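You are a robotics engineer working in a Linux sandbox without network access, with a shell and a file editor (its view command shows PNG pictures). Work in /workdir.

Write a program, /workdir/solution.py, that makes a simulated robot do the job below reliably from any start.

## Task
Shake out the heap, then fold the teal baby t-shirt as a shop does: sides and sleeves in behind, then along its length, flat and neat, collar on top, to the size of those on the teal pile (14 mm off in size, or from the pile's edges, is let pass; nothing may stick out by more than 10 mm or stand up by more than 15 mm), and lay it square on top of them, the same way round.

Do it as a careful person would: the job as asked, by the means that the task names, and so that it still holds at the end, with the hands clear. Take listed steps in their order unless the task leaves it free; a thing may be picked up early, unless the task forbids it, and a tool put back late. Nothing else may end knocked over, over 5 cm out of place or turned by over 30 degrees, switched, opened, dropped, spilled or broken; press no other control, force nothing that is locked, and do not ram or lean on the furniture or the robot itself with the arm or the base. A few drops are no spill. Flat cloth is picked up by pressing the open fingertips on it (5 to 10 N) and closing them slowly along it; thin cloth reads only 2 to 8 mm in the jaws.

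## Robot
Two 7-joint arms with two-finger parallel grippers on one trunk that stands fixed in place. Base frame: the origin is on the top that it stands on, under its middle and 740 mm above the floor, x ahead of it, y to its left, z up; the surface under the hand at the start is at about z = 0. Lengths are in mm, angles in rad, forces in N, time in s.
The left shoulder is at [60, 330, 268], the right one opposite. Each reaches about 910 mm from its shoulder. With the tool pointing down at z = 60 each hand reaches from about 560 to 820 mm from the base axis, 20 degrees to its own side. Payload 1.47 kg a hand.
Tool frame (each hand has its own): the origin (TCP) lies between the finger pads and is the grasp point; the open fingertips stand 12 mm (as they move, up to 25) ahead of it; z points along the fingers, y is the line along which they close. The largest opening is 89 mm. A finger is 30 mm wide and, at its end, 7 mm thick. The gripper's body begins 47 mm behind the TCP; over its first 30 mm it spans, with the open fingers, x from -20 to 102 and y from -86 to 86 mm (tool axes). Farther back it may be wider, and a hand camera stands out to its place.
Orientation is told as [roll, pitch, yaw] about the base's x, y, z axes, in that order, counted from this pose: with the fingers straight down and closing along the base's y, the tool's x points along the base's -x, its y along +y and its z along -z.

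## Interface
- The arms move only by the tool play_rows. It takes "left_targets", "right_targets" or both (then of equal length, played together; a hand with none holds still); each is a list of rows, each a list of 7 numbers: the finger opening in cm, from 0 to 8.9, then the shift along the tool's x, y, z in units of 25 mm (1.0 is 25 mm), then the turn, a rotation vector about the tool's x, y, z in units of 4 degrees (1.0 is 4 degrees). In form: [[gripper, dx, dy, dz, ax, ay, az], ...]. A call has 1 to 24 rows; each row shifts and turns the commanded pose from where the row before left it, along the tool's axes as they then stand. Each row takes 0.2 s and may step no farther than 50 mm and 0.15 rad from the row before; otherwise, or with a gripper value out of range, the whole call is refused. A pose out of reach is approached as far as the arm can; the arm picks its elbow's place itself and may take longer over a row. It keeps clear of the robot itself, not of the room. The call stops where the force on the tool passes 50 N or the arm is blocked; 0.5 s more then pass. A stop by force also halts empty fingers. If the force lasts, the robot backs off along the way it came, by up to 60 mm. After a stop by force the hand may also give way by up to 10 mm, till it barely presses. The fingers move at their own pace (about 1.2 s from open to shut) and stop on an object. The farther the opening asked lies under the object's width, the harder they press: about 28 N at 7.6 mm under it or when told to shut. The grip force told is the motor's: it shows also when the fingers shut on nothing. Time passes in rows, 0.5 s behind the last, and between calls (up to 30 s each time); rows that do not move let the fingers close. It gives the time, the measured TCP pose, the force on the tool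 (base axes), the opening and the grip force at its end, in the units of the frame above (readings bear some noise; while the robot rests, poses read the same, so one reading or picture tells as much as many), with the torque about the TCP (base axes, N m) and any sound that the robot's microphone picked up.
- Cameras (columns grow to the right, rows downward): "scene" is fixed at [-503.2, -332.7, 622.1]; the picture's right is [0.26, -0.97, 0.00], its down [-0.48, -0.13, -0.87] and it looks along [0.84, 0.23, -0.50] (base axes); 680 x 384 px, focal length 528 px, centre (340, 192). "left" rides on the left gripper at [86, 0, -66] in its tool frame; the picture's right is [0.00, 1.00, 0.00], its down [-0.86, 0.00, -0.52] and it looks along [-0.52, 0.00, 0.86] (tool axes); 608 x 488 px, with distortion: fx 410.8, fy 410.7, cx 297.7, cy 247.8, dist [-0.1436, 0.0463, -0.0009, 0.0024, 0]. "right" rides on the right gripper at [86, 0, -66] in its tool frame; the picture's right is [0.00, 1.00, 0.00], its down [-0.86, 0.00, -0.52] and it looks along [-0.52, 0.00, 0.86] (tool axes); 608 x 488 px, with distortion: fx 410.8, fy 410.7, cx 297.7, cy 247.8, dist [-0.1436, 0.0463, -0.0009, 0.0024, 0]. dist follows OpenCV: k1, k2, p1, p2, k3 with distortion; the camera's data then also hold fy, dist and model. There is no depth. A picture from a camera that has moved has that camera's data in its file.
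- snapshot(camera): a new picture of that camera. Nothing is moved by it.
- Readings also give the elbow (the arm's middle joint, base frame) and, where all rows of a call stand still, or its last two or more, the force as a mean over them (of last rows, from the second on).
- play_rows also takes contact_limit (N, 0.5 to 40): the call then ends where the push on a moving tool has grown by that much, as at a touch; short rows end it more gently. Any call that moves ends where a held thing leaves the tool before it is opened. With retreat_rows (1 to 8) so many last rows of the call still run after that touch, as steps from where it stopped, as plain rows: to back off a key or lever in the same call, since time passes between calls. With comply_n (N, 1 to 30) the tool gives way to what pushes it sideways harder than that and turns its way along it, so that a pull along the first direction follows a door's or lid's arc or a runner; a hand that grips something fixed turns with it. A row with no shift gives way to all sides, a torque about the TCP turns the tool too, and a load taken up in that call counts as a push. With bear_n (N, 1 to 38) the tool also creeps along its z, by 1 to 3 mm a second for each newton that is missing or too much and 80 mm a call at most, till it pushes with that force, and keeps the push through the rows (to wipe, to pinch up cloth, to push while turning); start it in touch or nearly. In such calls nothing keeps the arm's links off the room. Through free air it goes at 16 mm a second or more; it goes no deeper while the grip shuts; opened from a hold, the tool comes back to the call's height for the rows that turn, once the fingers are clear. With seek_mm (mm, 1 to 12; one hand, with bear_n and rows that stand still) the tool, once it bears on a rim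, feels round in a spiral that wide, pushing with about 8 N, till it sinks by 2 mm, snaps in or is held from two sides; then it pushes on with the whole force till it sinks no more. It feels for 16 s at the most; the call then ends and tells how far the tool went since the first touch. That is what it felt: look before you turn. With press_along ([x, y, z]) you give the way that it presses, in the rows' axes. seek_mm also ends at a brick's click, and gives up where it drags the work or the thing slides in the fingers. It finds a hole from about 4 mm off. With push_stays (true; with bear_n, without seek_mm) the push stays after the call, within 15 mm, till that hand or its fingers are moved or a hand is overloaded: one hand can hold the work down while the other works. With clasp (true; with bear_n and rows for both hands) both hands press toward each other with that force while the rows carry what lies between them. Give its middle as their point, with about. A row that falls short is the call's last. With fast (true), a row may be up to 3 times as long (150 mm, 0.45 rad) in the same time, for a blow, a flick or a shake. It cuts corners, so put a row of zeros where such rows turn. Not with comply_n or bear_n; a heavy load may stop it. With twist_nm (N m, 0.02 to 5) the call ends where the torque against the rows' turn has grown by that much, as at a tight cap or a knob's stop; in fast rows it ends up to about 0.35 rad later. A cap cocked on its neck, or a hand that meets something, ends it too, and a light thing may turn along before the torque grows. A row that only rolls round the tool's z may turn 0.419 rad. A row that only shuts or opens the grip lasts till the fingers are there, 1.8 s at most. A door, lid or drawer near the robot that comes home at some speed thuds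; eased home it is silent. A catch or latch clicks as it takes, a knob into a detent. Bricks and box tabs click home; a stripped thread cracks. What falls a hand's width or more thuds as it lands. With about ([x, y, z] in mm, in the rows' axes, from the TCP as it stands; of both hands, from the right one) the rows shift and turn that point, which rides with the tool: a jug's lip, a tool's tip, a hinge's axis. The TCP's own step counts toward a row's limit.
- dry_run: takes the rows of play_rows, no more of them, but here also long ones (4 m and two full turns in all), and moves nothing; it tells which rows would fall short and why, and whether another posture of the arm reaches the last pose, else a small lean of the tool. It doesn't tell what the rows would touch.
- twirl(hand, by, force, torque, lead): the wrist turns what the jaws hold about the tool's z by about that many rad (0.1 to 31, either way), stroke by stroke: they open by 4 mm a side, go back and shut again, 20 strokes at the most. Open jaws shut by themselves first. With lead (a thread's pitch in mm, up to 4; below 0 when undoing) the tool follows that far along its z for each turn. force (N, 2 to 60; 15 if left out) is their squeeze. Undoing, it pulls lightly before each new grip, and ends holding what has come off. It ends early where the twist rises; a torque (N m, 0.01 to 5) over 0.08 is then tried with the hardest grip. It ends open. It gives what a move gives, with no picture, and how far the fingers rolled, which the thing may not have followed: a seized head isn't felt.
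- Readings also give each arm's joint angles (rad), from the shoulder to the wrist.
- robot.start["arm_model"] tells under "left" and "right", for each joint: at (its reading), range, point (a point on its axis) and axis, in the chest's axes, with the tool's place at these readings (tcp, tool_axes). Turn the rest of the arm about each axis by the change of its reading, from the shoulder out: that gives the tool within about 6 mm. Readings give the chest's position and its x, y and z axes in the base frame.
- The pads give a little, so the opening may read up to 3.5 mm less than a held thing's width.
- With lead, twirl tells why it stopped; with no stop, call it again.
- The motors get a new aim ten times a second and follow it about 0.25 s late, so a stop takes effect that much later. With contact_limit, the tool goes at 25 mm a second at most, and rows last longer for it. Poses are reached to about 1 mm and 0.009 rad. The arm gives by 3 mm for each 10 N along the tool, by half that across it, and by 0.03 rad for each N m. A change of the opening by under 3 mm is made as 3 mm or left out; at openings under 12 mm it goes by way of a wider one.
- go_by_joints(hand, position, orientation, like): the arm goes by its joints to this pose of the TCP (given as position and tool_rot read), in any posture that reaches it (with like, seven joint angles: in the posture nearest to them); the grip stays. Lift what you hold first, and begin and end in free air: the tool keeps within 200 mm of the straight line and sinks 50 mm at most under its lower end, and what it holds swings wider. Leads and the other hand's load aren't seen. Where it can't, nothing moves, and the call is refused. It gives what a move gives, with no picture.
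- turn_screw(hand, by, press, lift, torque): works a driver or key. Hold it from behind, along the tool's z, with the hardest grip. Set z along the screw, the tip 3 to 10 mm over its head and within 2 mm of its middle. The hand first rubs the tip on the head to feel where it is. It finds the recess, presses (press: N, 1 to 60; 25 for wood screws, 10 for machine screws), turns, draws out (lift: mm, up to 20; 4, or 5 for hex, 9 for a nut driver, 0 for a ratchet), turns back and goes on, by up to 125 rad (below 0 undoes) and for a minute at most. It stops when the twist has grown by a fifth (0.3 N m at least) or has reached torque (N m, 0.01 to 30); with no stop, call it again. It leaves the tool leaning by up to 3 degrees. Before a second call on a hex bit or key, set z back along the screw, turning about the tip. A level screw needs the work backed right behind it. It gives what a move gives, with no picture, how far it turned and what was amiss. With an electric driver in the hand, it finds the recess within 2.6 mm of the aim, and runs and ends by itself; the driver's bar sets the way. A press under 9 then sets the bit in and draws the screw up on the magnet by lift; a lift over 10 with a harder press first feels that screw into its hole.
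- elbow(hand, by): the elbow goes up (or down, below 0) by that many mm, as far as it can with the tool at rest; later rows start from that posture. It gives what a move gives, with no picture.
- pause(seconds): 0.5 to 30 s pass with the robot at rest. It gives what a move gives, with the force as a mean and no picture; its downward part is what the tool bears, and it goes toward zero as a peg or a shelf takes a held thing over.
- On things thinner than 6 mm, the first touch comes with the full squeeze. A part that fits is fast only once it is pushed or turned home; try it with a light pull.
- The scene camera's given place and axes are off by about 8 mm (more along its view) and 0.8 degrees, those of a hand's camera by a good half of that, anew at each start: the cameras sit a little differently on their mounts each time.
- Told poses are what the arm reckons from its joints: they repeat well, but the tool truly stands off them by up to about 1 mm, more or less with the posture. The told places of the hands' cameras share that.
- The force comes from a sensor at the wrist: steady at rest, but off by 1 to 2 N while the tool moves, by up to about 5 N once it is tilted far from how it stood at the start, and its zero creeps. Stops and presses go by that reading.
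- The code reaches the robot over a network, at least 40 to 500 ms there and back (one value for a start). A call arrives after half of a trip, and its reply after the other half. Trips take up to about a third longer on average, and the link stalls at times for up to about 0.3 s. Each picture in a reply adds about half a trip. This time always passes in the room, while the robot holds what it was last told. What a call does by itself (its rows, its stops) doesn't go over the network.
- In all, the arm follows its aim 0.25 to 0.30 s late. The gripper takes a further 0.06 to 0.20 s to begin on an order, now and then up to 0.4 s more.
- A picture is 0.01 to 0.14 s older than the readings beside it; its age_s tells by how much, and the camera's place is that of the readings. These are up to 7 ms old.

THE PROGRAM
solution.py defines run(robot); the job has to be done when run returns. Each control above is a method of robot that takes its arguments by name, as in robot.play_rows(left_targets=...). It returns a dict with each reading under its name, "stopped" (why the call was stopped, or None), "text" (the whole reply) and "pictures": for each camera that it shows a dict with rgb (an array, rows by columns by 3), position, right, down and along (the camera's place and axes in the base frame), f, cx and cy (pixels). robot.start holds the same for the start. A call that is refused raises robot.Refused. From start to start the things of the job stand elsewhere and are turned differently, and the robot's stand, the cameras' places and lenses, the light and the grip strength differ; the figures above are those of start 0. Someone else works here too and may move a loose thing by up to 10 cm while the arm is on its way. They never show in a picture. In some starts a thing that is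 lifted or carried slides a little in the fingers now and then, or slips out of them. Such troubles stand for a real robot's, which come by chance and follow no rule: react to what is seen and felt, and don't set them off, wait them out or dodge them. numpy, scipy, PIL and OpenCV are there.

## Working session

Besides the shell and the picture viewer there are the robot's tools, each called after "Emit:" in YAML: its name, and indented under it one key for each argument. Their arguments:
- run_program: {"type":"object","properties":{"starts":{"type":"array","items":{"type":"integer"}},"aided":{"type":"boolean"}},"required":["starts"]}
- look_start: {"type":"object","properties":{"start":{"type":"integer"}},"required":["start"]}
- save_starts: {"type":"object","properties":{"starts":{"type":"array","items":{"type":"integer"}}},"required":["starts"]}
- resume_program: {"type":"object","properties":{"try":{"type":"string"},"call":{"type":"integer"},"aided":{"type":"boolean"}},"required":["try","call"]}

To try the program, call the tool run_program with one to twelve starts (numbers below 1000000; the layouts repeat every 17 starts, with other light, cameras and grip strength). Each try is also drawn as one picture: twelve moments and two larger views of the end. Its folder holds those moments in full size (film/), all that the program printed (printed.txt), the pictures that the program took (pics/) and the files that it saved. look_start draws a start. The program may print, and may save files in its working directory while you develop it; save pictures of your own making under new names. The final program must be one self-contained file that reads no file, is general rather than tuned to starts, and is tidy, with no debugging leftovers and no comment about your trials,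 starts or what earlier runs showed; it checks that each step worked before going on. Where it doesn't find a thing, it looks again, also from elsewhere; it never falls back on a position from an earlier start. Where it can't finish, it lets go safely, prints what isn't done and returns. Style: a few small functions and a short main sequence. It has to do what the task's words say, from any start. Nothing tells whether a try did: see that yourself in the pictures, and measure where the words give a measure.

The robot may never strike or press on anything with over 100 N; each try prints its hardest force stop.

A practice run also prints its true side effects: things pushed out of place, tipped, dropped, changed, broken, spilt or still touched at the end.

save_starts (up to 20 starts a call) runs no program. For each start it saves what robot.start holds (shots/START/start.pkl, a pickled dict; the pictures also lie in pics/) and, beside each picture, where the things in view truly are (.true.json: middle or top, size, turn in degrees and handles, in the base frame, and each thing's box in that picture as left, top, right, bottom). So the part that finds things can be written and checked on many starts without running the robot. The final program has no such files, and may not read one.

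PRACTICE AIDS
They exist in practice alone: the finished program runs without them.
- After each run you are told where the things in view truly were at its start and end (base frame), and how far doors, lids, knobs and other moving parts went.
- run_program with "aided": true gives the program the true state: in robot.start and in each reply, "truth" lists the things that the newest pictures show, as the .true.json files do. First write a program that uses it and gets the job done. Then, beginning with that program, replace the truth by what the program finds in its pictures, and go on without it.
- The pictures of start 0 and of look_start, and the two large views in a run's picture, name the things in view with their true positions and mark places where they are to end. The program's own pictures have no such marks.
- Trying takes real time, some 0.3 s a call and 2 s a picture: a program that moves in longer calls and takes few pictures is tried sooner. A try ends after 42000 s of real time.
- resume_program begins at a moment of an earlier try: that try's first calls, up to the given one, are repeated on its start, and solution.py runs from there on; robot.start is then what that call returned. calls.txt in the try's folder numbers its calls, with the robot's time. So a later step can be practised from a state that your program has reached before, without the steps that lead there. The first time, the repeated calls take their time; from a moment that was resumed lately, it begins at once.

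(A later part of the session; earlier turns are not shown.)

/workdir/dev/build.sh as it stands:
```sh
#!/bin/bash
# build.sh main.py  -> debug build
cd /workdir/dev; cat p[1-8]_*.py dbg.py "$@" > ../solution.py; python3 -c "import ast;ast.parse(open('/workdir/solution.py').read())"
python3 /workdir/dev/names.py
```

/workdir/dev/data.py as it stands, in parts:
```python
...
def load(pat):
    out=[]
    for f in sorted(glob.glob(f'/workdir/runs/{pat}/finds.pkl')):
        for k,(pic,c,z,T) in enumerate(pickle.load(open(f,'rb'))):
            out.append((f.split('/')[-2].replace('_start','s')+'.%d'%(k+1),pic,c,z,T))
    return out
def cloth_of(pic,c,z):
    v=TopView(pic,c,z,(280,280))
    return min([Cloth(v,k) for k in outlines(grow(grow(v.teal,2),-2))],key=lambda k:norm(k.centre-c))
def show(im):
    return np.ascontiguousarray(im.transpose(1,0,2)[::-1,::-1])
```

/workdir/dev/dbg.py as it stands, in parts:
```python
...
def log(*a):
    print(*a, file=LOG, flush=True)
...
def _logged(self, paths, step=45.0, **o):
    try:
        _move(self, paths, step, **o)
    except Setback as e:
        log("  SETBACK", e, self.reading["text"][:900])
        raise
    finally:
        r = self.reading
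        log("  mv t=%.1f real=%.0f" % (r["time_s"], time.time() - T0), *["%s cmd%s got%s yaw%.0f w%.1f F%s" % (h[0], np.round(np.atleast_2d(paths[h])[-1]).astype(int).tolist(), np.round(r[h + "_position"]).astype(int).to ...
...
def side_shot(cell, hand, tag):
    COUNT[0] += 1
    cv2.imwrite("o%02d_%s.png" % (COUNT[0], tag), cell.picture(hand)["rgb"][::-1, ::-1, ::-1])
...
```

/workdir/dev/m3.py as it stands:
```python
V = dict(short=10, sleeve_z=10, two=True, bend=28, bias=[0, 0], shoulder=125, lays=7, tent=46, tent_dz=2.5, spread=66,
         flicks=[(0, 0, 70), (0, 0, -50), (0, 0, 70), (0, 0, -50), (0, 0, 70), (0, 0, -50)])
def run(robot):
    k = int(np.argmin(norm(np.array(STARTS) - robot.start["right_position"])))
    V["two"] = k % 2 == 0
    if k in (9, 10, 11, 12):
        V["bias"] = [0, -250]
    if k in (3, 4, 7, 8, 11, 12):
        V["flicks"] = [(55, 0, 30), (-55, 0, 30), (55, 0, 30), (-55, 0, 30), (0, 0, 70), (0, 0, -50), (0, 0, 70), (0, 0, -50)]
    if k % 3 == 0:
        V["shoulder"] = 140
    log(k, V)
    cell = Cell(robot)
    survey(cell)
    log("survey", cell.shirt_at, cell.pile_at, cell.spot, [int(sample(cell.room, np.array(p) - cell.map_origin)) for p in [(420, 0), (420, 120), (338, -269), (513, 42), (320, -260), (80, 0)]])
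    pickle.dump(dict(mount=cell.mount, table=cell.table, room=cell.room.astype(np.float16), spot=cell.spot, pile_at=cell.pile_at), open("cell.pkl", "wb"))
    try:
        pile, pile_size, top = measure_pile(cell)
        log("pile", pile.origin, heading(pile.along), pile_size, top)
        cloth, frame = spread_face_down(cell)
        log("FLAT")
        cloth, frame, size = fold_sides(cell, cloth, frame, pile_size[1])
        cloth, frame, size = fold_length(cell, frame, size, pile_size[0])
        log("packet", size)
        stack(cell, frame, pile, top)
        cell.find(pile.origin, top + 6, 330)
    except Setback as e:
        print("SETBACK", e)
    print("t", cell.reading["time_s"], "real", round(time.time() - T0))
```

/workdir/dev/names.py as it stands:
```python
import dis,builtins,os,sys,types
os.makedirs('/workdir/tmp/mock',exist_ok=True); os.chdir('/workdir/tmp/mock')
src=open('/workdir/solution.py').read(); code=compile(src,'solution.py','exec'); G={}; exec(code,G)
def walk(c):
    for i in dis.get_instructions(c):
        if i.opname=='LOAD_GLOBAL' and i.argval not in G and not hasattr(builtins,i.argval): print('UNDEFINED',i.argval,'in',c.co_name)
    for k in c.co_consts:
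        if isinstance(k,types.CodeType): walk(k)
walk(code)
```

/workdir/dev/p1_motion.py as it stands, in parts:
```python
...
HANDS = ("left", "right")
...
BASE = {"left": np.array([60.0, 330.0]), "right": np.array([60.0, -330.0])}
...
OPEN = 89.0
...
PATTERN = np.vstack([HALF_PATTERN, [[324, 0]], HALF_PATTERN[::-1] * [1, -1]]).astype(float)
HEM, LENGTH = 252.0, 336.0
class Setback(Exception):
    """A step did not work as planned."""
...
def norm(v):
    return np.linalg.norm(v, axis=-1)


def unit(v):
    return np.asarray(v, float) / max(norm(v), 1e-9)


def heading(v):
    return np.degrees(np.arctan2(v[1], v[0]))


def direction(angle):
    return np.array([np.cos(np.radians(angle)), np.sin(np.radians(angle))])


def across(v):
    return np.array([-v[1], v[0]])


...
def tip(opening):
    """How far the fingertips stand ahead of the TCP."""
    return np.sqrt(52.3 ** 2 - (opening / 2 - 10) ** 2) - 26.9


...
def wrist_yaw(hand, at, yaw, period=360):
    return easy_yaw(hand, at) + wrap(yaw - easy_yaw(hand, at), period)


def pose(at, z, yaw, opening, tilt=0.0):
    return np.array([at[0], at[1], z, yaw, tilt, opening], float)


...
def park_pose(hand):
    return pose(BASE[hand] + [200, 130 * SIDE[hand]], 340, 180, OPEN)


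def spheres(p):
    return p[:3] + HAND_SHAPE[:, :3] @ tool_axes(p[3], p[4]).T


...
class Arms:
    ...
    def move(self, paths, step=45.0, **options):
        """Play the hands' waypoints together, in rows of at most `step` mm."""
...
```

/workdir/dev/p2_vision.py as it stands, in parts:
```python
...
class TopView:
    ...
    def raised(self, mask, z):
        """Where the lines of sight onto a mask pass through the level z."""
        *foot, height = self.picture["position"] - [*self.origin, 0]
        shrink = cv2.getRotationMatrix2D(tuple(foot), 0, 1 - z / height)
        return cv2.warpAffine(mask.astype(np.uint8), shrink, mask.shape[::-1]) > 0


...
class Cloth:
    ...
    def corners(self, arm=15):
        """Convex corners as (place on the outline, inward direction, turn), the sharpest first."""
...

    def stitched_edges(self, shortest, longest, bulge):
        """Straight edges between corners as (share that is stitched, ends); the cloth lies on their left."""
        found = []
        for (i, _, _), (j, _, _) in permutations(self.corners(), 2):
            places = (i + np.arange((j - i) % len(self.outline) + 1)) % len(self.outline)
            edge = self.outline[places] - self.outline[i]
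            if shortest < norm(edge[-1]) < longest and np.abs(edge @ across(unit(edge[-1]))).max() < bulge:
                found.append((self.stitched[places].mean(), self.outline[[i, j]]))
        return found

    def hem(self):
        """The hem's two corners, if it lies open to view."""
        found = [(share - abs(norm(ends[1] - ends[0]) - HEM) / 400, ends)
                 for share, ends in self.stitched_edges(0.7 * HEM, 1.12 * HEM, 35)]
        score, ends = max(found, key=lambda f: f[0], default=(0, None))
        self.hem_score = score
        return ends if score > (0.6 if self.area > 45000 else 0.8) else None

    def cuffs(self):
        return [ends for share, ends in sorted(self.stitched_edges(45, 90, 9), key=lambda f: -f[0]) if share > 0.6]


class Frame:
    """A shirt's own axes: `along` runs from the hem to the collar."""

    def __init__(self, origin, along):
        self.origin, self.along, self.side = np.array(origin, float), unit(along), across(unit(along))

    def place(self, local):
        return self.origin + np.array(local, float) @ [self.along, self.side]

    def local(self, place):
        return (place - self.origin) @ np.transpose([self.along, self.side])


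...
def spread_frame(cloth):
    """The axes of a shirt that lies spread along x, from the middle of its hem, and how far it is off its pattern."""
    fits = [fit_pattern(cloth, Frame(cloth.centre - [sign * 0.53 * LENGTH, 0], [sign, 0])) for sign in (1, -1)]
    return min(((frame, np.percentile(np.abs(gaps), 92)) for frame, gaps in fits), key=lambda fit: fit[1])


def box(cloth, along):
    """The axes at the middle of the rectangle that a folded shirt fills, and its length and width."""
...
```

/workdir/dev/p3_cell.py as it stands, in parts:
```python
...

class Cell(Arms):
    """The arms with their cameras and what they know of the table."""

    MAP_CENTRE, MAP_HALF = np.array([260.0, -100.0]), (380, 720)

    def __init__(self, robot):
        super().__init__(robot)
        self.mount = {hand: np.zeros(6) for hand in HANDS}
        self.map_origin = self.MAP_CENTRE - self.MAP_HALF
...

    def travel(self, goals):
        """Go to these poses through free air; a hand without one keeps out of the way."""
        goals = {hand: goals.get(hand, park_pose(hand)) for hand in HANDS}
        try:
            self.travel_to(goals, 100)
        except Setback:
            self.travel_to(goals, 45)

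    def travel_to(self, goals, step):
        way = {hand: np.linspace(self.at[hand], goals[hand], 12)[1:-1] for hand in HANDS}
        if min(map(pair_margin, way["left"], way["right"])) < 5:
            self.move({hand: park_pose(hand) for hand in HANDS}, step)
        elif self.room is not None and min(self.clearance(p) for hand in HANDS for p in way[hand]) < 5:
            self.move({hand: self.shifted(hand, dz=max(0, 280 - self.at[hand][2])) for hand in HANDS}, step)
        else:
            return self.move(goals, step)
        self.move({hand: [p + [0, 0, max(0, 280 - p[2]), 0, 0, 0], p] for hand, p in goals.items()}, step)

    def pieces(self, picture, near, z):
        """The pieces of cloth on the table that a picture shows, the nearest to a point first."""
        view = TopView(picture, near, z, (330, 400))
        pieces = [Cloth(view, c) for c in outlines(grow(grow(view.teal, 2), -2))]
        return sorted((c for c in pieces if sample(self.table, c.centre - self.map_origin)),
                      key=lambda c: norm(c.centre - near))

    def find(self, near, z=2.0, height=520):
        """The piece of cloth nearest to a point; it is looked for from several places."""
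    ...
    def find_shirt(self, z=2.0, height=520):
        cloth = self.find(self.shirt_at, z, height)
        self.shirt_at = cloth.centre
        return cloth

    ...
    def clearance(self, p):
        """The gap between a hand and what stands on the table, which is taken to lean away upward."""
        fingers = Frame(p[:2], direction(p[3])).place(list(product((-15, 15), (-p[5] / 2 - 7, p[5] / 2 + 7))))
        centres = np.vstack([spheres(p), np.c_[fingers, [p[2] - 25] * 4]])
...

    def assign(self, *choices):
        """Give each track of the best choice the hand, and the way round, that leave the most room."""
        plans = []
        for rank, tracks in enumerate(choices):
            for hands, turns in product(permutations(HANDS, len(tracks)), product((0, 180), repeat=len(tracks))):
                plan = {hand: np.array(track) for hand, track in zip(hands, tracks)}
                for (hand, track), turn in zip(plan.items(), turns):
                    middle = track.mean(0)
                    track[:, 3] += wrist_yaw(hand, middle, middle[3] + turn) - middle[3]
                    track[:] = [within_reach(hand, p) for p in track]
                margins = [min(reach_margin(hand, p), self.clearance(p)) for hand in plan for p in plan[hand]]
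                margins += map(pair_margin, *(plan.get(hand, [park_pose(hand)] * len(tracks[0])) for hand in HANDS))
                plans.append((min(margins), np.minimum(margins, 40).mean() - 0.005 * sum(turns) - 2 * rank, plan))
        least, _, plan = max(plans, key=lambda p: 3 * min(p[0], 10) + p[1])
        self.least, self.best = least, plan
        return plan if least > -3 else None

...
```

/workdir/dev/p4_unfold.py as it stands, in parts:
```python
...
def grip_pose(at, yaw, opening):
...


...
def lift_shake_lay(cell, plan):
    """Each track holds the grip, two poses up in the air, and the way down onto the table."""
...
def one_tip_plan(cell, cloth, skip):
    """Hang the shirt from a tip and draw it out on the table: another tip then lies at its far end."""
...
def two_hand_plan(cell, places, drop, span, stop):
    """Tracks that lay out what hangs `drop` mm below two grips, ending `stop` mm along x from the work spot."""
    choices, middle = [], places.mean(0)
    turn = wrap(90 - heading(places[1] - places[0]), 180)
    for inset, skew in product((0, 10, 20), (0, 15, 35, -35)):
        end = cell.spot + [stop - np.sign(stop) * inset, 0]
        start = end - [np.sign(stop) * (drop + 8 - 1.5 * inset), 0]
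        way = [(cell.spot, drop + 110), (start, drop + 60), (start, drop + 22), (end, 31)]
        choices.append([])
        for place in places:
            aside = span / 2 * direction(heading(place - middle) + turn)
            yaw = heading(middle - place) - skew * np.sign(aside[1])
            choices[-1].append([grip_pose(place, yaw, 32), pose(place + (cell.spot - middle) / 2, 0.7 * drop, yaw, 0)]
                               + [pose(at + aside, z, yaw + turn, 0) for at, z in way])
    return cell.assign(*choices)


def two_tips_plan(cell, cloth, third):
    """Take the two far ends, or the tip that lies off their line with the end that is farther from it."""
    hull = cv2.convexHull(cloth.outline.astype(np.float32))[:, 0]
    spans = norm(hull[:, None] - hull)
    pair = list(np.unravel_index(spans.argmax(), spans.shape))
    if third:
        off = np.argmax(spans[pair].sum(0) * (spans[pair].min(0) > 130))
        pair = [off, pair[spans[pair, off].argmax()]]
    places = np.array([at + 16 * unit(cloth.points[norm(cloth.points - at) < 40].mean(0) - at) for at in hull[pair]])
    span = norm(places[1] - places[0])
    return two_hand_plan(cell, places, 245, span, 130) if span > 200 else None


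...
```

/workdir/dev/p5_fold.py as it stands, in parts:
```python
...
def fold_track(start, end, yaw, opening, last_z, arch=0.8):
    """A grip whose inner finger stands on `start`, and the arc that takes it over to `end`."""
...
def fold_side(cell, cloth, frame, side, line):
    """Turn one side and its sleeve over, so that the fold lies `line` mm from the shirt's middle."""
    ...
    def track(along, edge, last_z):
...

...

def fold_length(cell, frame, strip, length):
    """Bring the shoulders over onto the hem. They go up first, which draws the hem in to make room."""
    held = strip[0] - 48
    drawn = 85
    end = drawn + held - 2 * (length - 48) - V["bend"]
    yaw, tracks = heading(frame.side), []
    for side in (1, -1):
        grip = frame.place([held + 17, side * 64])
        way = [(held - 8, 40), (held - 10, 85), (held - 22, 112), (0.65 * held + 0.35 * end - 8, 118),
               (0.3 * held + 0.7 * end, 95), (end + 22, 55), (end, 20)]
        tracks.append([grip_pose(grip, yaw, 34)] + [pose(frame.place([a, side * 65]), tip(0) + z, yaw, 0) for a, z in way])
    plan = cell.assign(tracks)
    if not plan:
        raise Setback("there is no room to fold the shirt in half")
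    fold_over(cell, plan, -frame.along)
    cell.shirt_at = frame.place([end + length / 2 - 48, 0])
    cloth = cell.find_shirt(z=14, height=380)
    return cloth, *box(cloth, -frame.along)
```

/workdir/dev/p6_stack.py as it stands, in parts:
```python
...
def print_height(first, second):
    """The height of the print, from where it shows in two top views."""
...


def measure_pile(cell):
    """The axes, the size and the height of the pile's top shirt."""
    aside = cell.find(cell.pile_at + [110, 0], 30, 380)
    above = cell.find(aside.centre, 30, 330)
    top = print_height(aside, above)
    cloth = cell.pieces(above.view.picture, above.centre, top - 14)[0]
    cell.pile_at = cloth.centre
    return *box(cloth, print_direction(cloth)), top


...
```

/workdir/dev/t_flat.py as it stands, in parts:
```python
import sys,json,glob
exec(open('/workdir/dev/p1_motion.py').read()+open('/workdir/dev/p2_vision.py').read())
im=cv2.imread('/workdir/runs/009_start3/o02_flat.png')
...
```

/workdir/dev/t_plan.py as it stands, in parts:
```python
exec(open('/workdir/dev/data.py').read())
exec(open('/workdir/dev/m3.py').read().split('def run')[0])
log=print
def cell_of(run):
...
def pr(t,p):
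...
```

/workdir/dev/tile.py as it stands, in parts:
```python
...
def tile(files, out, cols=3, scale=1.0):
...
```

```bash
cd /workdir; python3 - <<'E'
s=open('/workdir/dev/p1_motion.py').read()
s=s.replace('''def spheres(p):''','''def arc(hand, start, goal, count):
    """Poses on the way from one to another that bends round the arm's base."""
    ends = np.array([start[:2], goal[:2]]) - BASE[hand]
    way = np.linspace(start, goal, count + 1)
    way[:, :2] = BASE[hand] + (np.linspace(*norm(ends), count + 1) * direction(np.linspace(*heading(ends.T), count + 1))).T
    return way[1:]


def spheres(p):''')
open('/workdir/dev/p1_motion.py','w').write(s)
s=open('/workdir/dev/p3_cell.py').read()
old=s[s.index("    def travel(self"):s.index("    def pieces")]
new='''    def travel(self, goals):
        """Go to these poses through free air; a hand without one keeps out of the way."""
        goals = {hand: goals.get(hand, park_pose(hand)) for hand in HANDS}
        way = {hand: arc(hand, self.at[hand], goals[hand], 12)[:-1] for hand in HANDS}
        crossing = min(map(pair_margin, way["left"], way["right"])) < 5
        low = self.room is not None and min(self.clearance(p) for hand in HANDS for p in way[hand]) < 5
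        if crossing or low:
            self.swing({hand: raised(self.at[hand]) for hand in HANDS})
            if crossing:
                self.swing({hand: park_pose(hand) for hand in HANDS})
            self.swing({hand: raised(goals[hand]) for hand in HANDS})
        self.swing(goals)

    def swing(self, goals):
        change = np.abs([goals[hand] - self.at[hand] for hand in goals])
        count = int(np.ceil(max(norm(change[:, :3]).max() / 75, change[:, 3].max() / 18, change[:, 5].max() / 100)))
        if count:
            self.move({hand: arc(hand, self.at[hand], goal, count) for hand, goal in goals.items()}, step=120)

'''
s=s.replace(old,new)
s=s.replace('''class Cell(Arms):''','''def raised(p):
    return p + [0, 0, max(0, 280 - p[2]), 0, 0, 0]


class Cell(Arms):''')
open('/workdir/dev/p3_cell.py','w').write(s)

s=open('/workdir/dev/p2_vision.py').read()
old=s[s.index("    def stitched_edges"):s.index("class Frame")]
new='''    def hem(self):
        """The hem's two corners, with the cloth on their left: a straight, stitched edge of the right length."""
        best, ends = 0.74, None
        for (i, _, _), (j, _, _) in permutations(self.corners(), 2):
            places = (i + np.arange((j - i) % len(self.outline) + 1)) % len(self.outline)
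            edge = self.outline[places] - self.outline[i]
            straight = np.abs(edge @ across(unit(edge[-1]))).max() < 26
            if straight and 0.9 < norm(edge[-1]) / HEM < 1.06 and self.stitched[places].mean() > best:
                best, ends = self.stitched[places].mean(), self.outline[[i, j]]
        self.hem_score = best
        return ends

    def nearest(self, places):
        """The points of the outline that lie nearest to some places."""
        return self.outline[norm(self.outline - np.array(places)[:, None]).argmin(1)]


'''
s=s.replace(old,new)
open('/workdir/dev/p2_vision.py','w').write(s)

s=open('/workdir/dev/p4_unfold.py').read()
old=s[s.index("def two_tips_plan"):]
new='''def two_tips_plan(cell, cloth, held):
    """Take the tip that hung lowest from the last grips, and the tip that lies farthest from it."""
    hull = cv2.convexHull(cloth.outline.astype(np.float32))[:, 0]
    reach = norm(hull[:, None] - held)
    lowest = hull[np.argmax(reach.sum(1) * (reach.min(1) > 110))]
    tips = lowest, hull[norm(hull - lowest).argmax()]
    places = np.array([at + 13 * unit(cloth.points[norm(cloth.points - at) < 40].mean(0) - at) for at in tips])
    span = norm(places[1] - places[0])
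    return two_hand_plan(cell, places, 245, span, 130) if span > 200 else None


def hem_plan(cell, ends, toward):
    along = unit(ends[1] - ends[0])
    places = ends + 13 * np.outer([1, -1], along) + 11 * across(along)
    return two_hand_plan(cell, places, LENGTH - 14, HEM - 28, 158 * toward)


def shoulder_plan(cell, cloth, frame):
    """Held by the tops of its sleeves, the shirt lies down with the sleeves flat, and on the face wanted."""
    toward = 1 if (frame.along[0] > 0) != cloth.face_up else -1
    local, sides = frame.local(cloth.outline), (-V["shoulder"], V["shoulder"])
    tops = [local[np.abs(local[:, 1] - side) < 5, 0].max(initial=0) for side in sides]
    places = frame.place(np.c_[np.subtract(tops, 9), sides])
    drop = np.mean(tops) - 9
    return two_hand_plan(cell, places, drop, norm(places[1] - places[0]) + 3, (drop - 162) * toward)


def spread_face_down(cell):
    """Shake the shirt out until it lies flat with its print underneath."""
    done, held = [], None
    for attempt in range(V["lays"]):
        cloth = cell.find_shirt()
        frame, misfit = spread_frame(cloth)
        last, hem = done[-1] if done else None, cloth.hem()
        if not cloth.face_up and (misfit < 25 and last == "shoulders" or misfit < 15 and not V["shoulder"]):
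            return cloth, frame
        if misfit < 15 and V["shoulder"]:
            way, plan = "shoulders", shoulder_plan(cell, cloth, frame)
        elif misfit < 30:
            toward = 1 if (frame.along[0] > 0) == cloth.face_up else -1
            way, plan = "hem", hem_plan(cell, cloth.nearest(frame.place([[-20, 146], [-20, -146]])), toward)
        elif hem is not None:
            way, plan = "hem", hem_plan(cell, hem, -1)
        elif last and done[-4:] != ["tips"] * 4:
            way, plan = "tips", two_tips_plan(cell, cloth, held)
        else:
            plan = None
        done.append(way if plan else "tip")
        log("WAY", done[-1])
        plan = plan or one_tip_plan(cell, cloth, attempt // 5)
        lift_shake_lay(cell, plan)
        held = np.array([track[-1, :2] for track in plan.values()])
    raise Setback("the shirt would not spread out flat")
'''
s=s.replace(old,new)
s=s.replace("[grip_pose(place, yaw, 32), pose(place","[grip_pose(place, yaw, 30), pose(place")
open('/workdir/dev/p4_unfold.py','w').write(s)

s=open('/workdir/dev/p5_fold.py').read()
old=s[s.index("def fold_length"):]
new='''def fold_length(cell, frame, strip, length):
    """Bring the shoulders over onto the hem."""
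    held = strip[0] - 46
    end = held - 2 * (length - 46) - V["bend"]
    plan = cell.assign([fold_track(frame.place([held, side]), frame.place([end, side]), heading(frame.side), 34, 20, 0.65)
                        for side in (64, -64)])
    if not plan:
        raise Setback("there is no room to fold the shirt in half")
    fold_over(cell, plan, -frame.along)
    cell.shirt_at = frame.place([end + length / 2 - 46, 0])
    cloth = cell.find_shirt(z=12, height=330)
    return cloth, *box(cloth, -frame.along)
'''
s=s.replace(old,new)
open('/workdir/dev/p5_fold.py','w').write(s)
s=open('/workdir/dev/p6_stack.py').read()
s=s.replace("top = print_height(aside, above)","top = print_height(aside, above) + 5")
open('/workdir/dev/p6_stack.py','w').write(s)
s=open('/workdir/dev/m3.py').read()
s=s.replace("bend=28","bend=14").replace("lays=7","lays=9")
s=s.replace("flicks=[(0, 0, 70), (0, 0, -50), (0, 0, 70), (0, 0, -50), (0, 0, 70), (0, 0, -50)])","flicks=[(55, 0, 30), (-55, 0, 30), (55, 0, 30), (-55, 0, 30), (0, 0, 70), (0, 0, -50), (0, 0, 70), (0, 0, -50)])")
a=s.index('    V["two"]'); b=s.index("    log(k, V)")
s=s[:a]+'''    V["two"] = k not in (3, 4, 9)
    if k > 6:
        V["bias"] = [0, -250]
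    V["shoulder"] = {0: 0, 1: 100, 2: 75}[k % 3]
'''+s[b:]
s=s.replace("        cell.find(pile.origin, top + 6, 330)\n","        cell.find(pile.origin, top + 6, 330)\n        oblique(cell, pile.origin, top)\n")
s=s.replace('        log("packet", size)\n','        log("packet", size)\n        oblique(cell, frame.origin, 0)\n')
s=s.replace('        cloth, frame, size = fold_length','        oblique(cell, frame.place([230, 0]), 0)\n        cloth, frame, size = fold_length')
open('/workdir/dev/m3.py','w').write(s)
s=open('/workdir/dev/dbg.py').read()
s=s.replace('''log("  SETBACK", e, self.reading["text"][:900])''','''log("  SETBACK", e)''')
s+='''def oblique(cell, at, z):
    """side view from the right hand"""
    yaw = 90 if at[1] > -200 else 270
    p = np.array([min(max(at[0], 260), 290), at[1] + (-150 if yaw == 90 else 170)])
    cell.travel({"right": pose(p, z + 95 + 30 * (yaw == 270), wrist_yaw("right", p, yaw), OPEN, -15)})
    side_shot(cell, "right", "side")
'''
open('/workdir/dev/dbg.py','w').write(s)
E
dev/build.sh m3.py; cat > dev/smoke.sh <<'E'
cd /workdir; python3 dev/mock.py 1 019_start1:0~8,8,1,9,10,13,15 009_start3:2 010_start3:5,10,10 013_start3:5,5 019_start1:8; grep -v "  mv" tmp/mock/log.txt | cut -c1-200 | tail -${1:-12}
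E
bash dev/smoke.sh 22; cat > /tmp/a.py <<'E'
__name__='x'
exec(open('/workdir/dev/t_plan.py').read())
c=cell_of('021_start1'); ims=[]
for name,pic,cen,z,T in load('021_start[13578]')+load('021_start1[012]')+load('021_start9'):
    n=int(name.split('.')[1])
    if n<4: continue
    L=open(f"/workdir/runs/021_start{name[4:].split('.')[0]}/log.txt").read().split('\n')
    ways=[l[4:] for l in L if l.startswith('WAY')]
    cl=cloth_of(pic,cen,z)
    if cl.hem() is not None or ways[n-4]=='hem': continue
    held=np.array([[256,185]]) if ways[n-4]=='tip' else np.array([[386,150],[386,-150]])
    p=two_tips_plan(c,cl,held); im=cl.view.rgb[...,::-1].copy()
    for t in (p or c.best).values():
        cv2.circle(im,tuple((t[0,:2]-cl.view.origin).astype(int).tolist()),12,(0,0,255) if p else (255,0,0),3)
    ims.append(show(im)[80:480])
tile(ims,'/workdir/tmp/t.png',8,0.33)
name,pic,cen,z,T=load('019_start1')[7]
cl=cloth_of(pic,cen,z); f,m=spread_frame(cl); e=cl.nearest(f.place([[-20, 146], [-20, -146]])); print(e,cl.hem(),across(e[1]-e[0]))
for t in (1,-1): pr('hem',hem_plan(c,e,t))
for V['shoulder'] in (100,75):
  for cl.face_up in (True,False): pr('sh',shoulder_plan(c,cl,f))
class Fake: pass
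fold_over=lambda cell,plan,way:pr('fold',plan)
for sgn in (1,-1):
    f=Frame(c.spot-[sgn*168,0],[sgn,0]); cl=Fake(); P=f.place(PATTERN)
    cl.outline=np.concatenate([np.linspace(a,b,60) for a,b in zip(P,np.roll(P,-1,0))])
    for side in (1,-1):
        try: fold_side(c,cl,f,side,81)
        except Setback as e: pr(e,None)
    c.find_shirt=lambda **k:1/0
    try: fold_length(c,f,[336,163],176)
    except Setback as e: pr(e,None)
    except ZeroDivisionError: pass
E
python3 /tmp/a.py
```

```text
SETBACK there is no room to fold a side in
t 120.20000000000003 real 8
survey [ 125.92586207 -105.04310345] [ 172.24383562 -535.35616438] [256.   0.] [11, 11, 12, -24, 32, 29]
find 1 [ 182. -529.] 24615 whole up hem None 0.74 misfit 126.6
find 2 [ 185. -527.] 25322 whole up hem None 0.74 misfit 126.2
pile [ 183.49274996 -526.86765877] 26.226611395103372 [180.02042496 161.12806365] 32.381540427505115
find 3 [ 127. -105.] 21165 whole up hem None 0.74 misfit 107.1
WAY tip
  assign least 83 {'right': [202.0, -71.0, 25.0, 216.0]}
find 4 [239.  37.] 32937 whole  hem None 0.74 misfit 108.4
  assign least 15 {'right': [192.0, -93.0, 26.0, 260.0], 'left': [248.0, 219.0, 26.0, 80.0]}
WAY tips
find 5 [280.  -0.] 69720 whole up hem [[149.0, 122.0], [152.0, -129.0]] 0.93 misfit 54.4
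  assign least 11 {'left': [160.0, 109.0, 26.0, 256.0], 'right': [162.0, -115.0, 26.0, 106.0]}
WAY hem
find 6 [263.  -2.] 82891 whole up hem None 0.74 misfit 13.5
  assign least 14 {'right': [395.0, -102.0, 26.0, 91.0], 'left': [393.0, 98.0, 26.0, 271.0]}
WAY shoulders
find 7 [274. -13.] 90794 whole  hem None 0.74 misfit 6.8
FLAT
  assign least 12 {'right': [227.0, -180.0, 26.0, 360.0], 'left': [418.0, -130.0, 26.0, 0.0]}
find 8 [273. -27.] 72537 whole  hem None 0.74 misfit 28.6
edges [[-127.0, 73.0], [-127.0, 76.0], [-127.0, 79.0], [-127.0, 82.0], [-124.0, 85.0], [-121.0, 146.0], [-123.0, 134.0], [-122.0, 102.0]]
  assign least -27 None
[[ 107.27  126.27]
 [ 109.94 -126.94]] None [253.21   2.67]
  ok hem 13 {'l': [[118, 113, 26, 256, 0], [394, 112, 31, 255, 0]], 'r': [[121, -114, 26, 106, 0], [394, -112, 31, 105, 0]]}
  ok hem 11 {'l': [[118, 113, 26, 256, 0], [98, 112, 31, 255, 0]], 'r': [[121, -114, 26, 106, 0], [98, -112, 31, 105, 0]]}
  ok sh 14 {'r': [[395, -102, 26, 91, 0], [126, -102, 31, 90, 0]], 'l': [[393, 98, 26, 271, 0], [126, 102, 31, 270, 0]]}
  ok sh 11 {'r': [[395, -102, 26, 106, 0], [386, -102, 31, 105, 0]], 'l': [[393, 98, 26, 256, 0], [386, 102, 31, 255, 0]]}
  ok sh 6 {'r': [[404, -77, 26, 91, 0], [117, -80, 32, 90, -8]], 'l': [[401, 73, 26, 271, 0], [117, 80, 32, 270, -8]]}
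  ok sh 6 {'r': [[404, -77, 26, 106, 0], [395, -77, 31, 105, 0]], 'l': [[401, 73, 26, 256, 0], [395, 77, 31, 255, 0]]}
  ok fold 10 {'r': [[322, 191, 26, 180, 0], [322, -5, 34, 180, 0]], 'l': [[128, 119, 26, 180, 0], [128, 67, 31, 180, 0]]}
  ok fold 10 {'l': [[322, -191, 26, 180, 0], [322, 5, 34, 180, 0]], 'r': [[128, -119, 26, 180, 0], [128, -67, 31, 180, 0]]}
  ok fold 1 {'l': [[395, 64, 25, 270, 0], [104, 67, 46, 270, -8]], 'r': [[395, -64, 25, 90, 0], [104, -67, 46, 90, -8]]}
  ok fold 9 {'r': [[194, -191, 27, 180, -8], [190, 5, 34, 180, 0]], 'l': [[402, -118, 26, 180, 0], [402, -68, 31, 180, 0]]}
  ok fold 7 {'l': [[194, 191, 27, 180, -8], [190, -5, 34, 180, 0]], 'r': [[384, 119, 26, 360, 0], [384, 67, 31, 360, 0]]}
  ok fold 2 {'r': [[117, -67, 27, 90, -8], [408, -64, 44, 90, 0]], 'l': [[117, 67, 27, 270, -8], [408, 64, 44, 270, 0]]}
```

View /workdir/tmp/t.png

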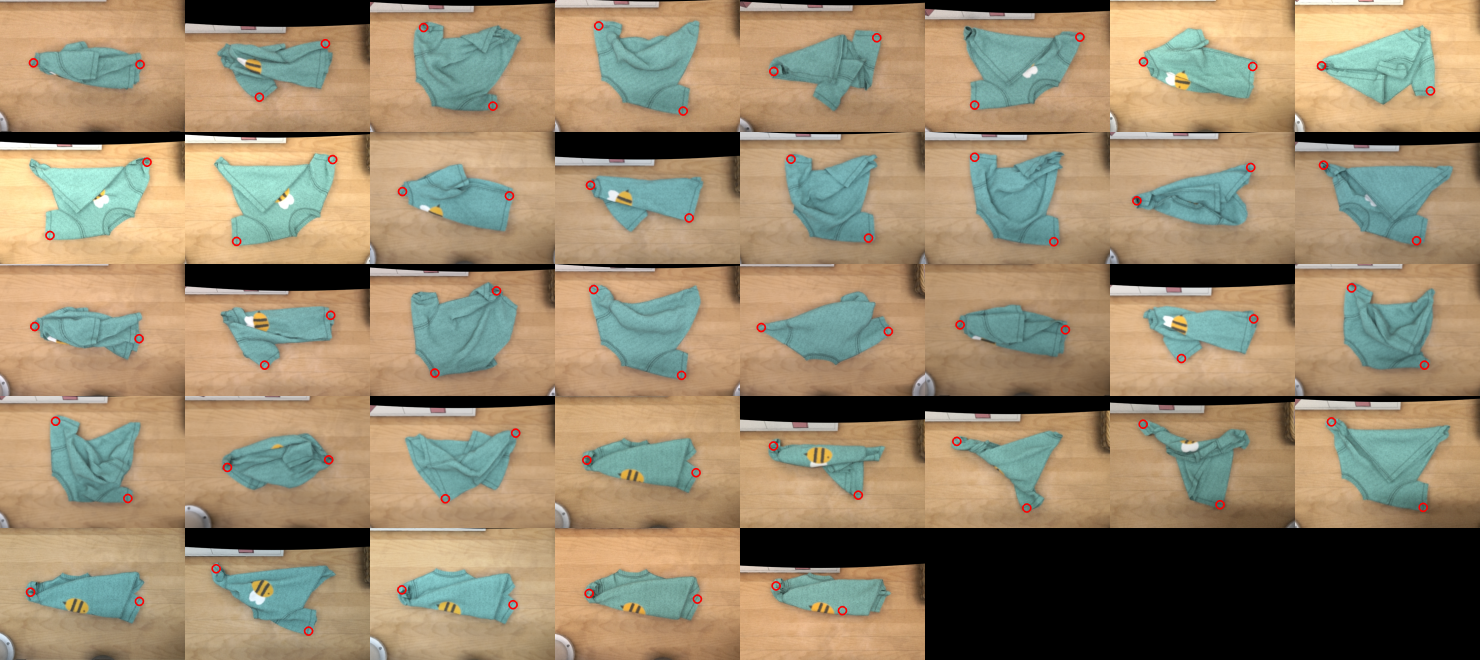

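```bash
cd /workdir; python3 - <<'E'
s=open('/workdir/dev/p5_fold.py').read()
old=s[s.index("def fold_length"):s.index("    if not plan:\n        raise Setback(\"there is no room to fold the shirt in half")]
new='''def fold_length(cell, frame, strip, length):
    """Bring the shoulders over onto the hem. They go up first, which draws the hem in to make room."""
    held = strip[0] - 46
    end = V["drawn"] + held - 2 * (length - 46) - V["bend"]
    yaw, tracks = heading(frame.side), []
    for side in (64, -64):
        way = [(held - 4, 45), (held - 5, 90), (held - 6, 125), (0.73 * held + 0.27 * end, 120),
               (0.43 * held + 0.57 * end, 103), (end + 36, 62), (end, 20)]
        tracks.append([grip_pose(frame.place([held + 17, side]), yaw, 34)]
                      + [pose(frame.place([a, side]), tip(0) + z, yaw, 0) for a, z in way])
    plan = cell.assign(tracks)
'''
s=s.replace(old,new)
open('/workdir/dev/p5_fold.py','w').write(s)
E
sed -i 's/bend=14,/bend=14, drawn=58,/' dev/m3.py; dev/build.sh m3.py; python3 dev/mock.py 3 019_start1:0~8,8,1,9,10,13,15 009_start3:2 010_start3:5,10,10 013_start3:5,5 019_start1:8; grep -v "  mv" tmp/mock/log.txt | cut -c1-200 | tail -9; python3 /tmp/a.py | tail -4
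```

```text
t 201.20000000000013 real 9
  assign least 44 {'left': [302.0, 74.0, 26.0, 178.0]}
  assign least 22 {'left': [387.0, 74.0, 26.0, -2.0]}
find 9 [280.  -7.] 55071 whole  hem None 0.74 misfit 49.5
strip [346.07307149 162.199741  ] [[-80.0, 91.0], [-81.0, 91.0], [-83.0, 87.0], [-83.0, 85.0], [-81.0, 81.0], [-78.0, 81.0], [-80.0, 81.0], [-80.0, 84.0]]
  assign least 2 {'right': [127.0, -65.0, 27.0, 87.0], 'left': [133.0, 66.0, 25.0, 267.0]}
find 11 [189.  -7.] 27397 whole  hem None 0.74 misfit 114.2
packet [167.18601619 169.64079638]
  assign least 9 {'right': [187.0, -6.0, 27.0, 183.0]}
find 13 [ 182. -529.] 23260 whole up hem None 0.74 misfit 129.8
  ok fold 2 {'l': [[395, 64, 25, 270, 0], [162, 64, 44, 270, 0]], 'r': [[395, -64, 25, 90, 0], [162, -64, 44, 90, 0]]}
  ok fold 9 {'r': [[194, -191, 27, 180, -8], [190, 5, 34, 180, 0]], 'l': [[402, -118, 26, 180, 0], [402, -68, 31, 180, 0]]}
  ok fold 7 {'l': [[194, 191, 27, 180, -8], [190, -5, 34, 180, 0]], 'r': [[384, 119, 26, 360, 0], [384, 67, 31, 360, 0]]}
  ok fold 2 {'r': [[117, -67, 27, 90, -8], [350, -64, 44, 90, 0]], 'l': [[117, 67, 27, 270, -8], [350, 64, 44, 270, 0]]}
```

```bash
cd /workdir; sed -i 's/return plan if least > -3 else None/return plan if least > -8 else None/' dev/p3_cell.py; sed -i 's/min(max(at\[0\], 260), 290)/min(max(at[0], 275), 280)/' dev/dbg.py; dev/build.sh m3.py
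```

```text
(no output)
```

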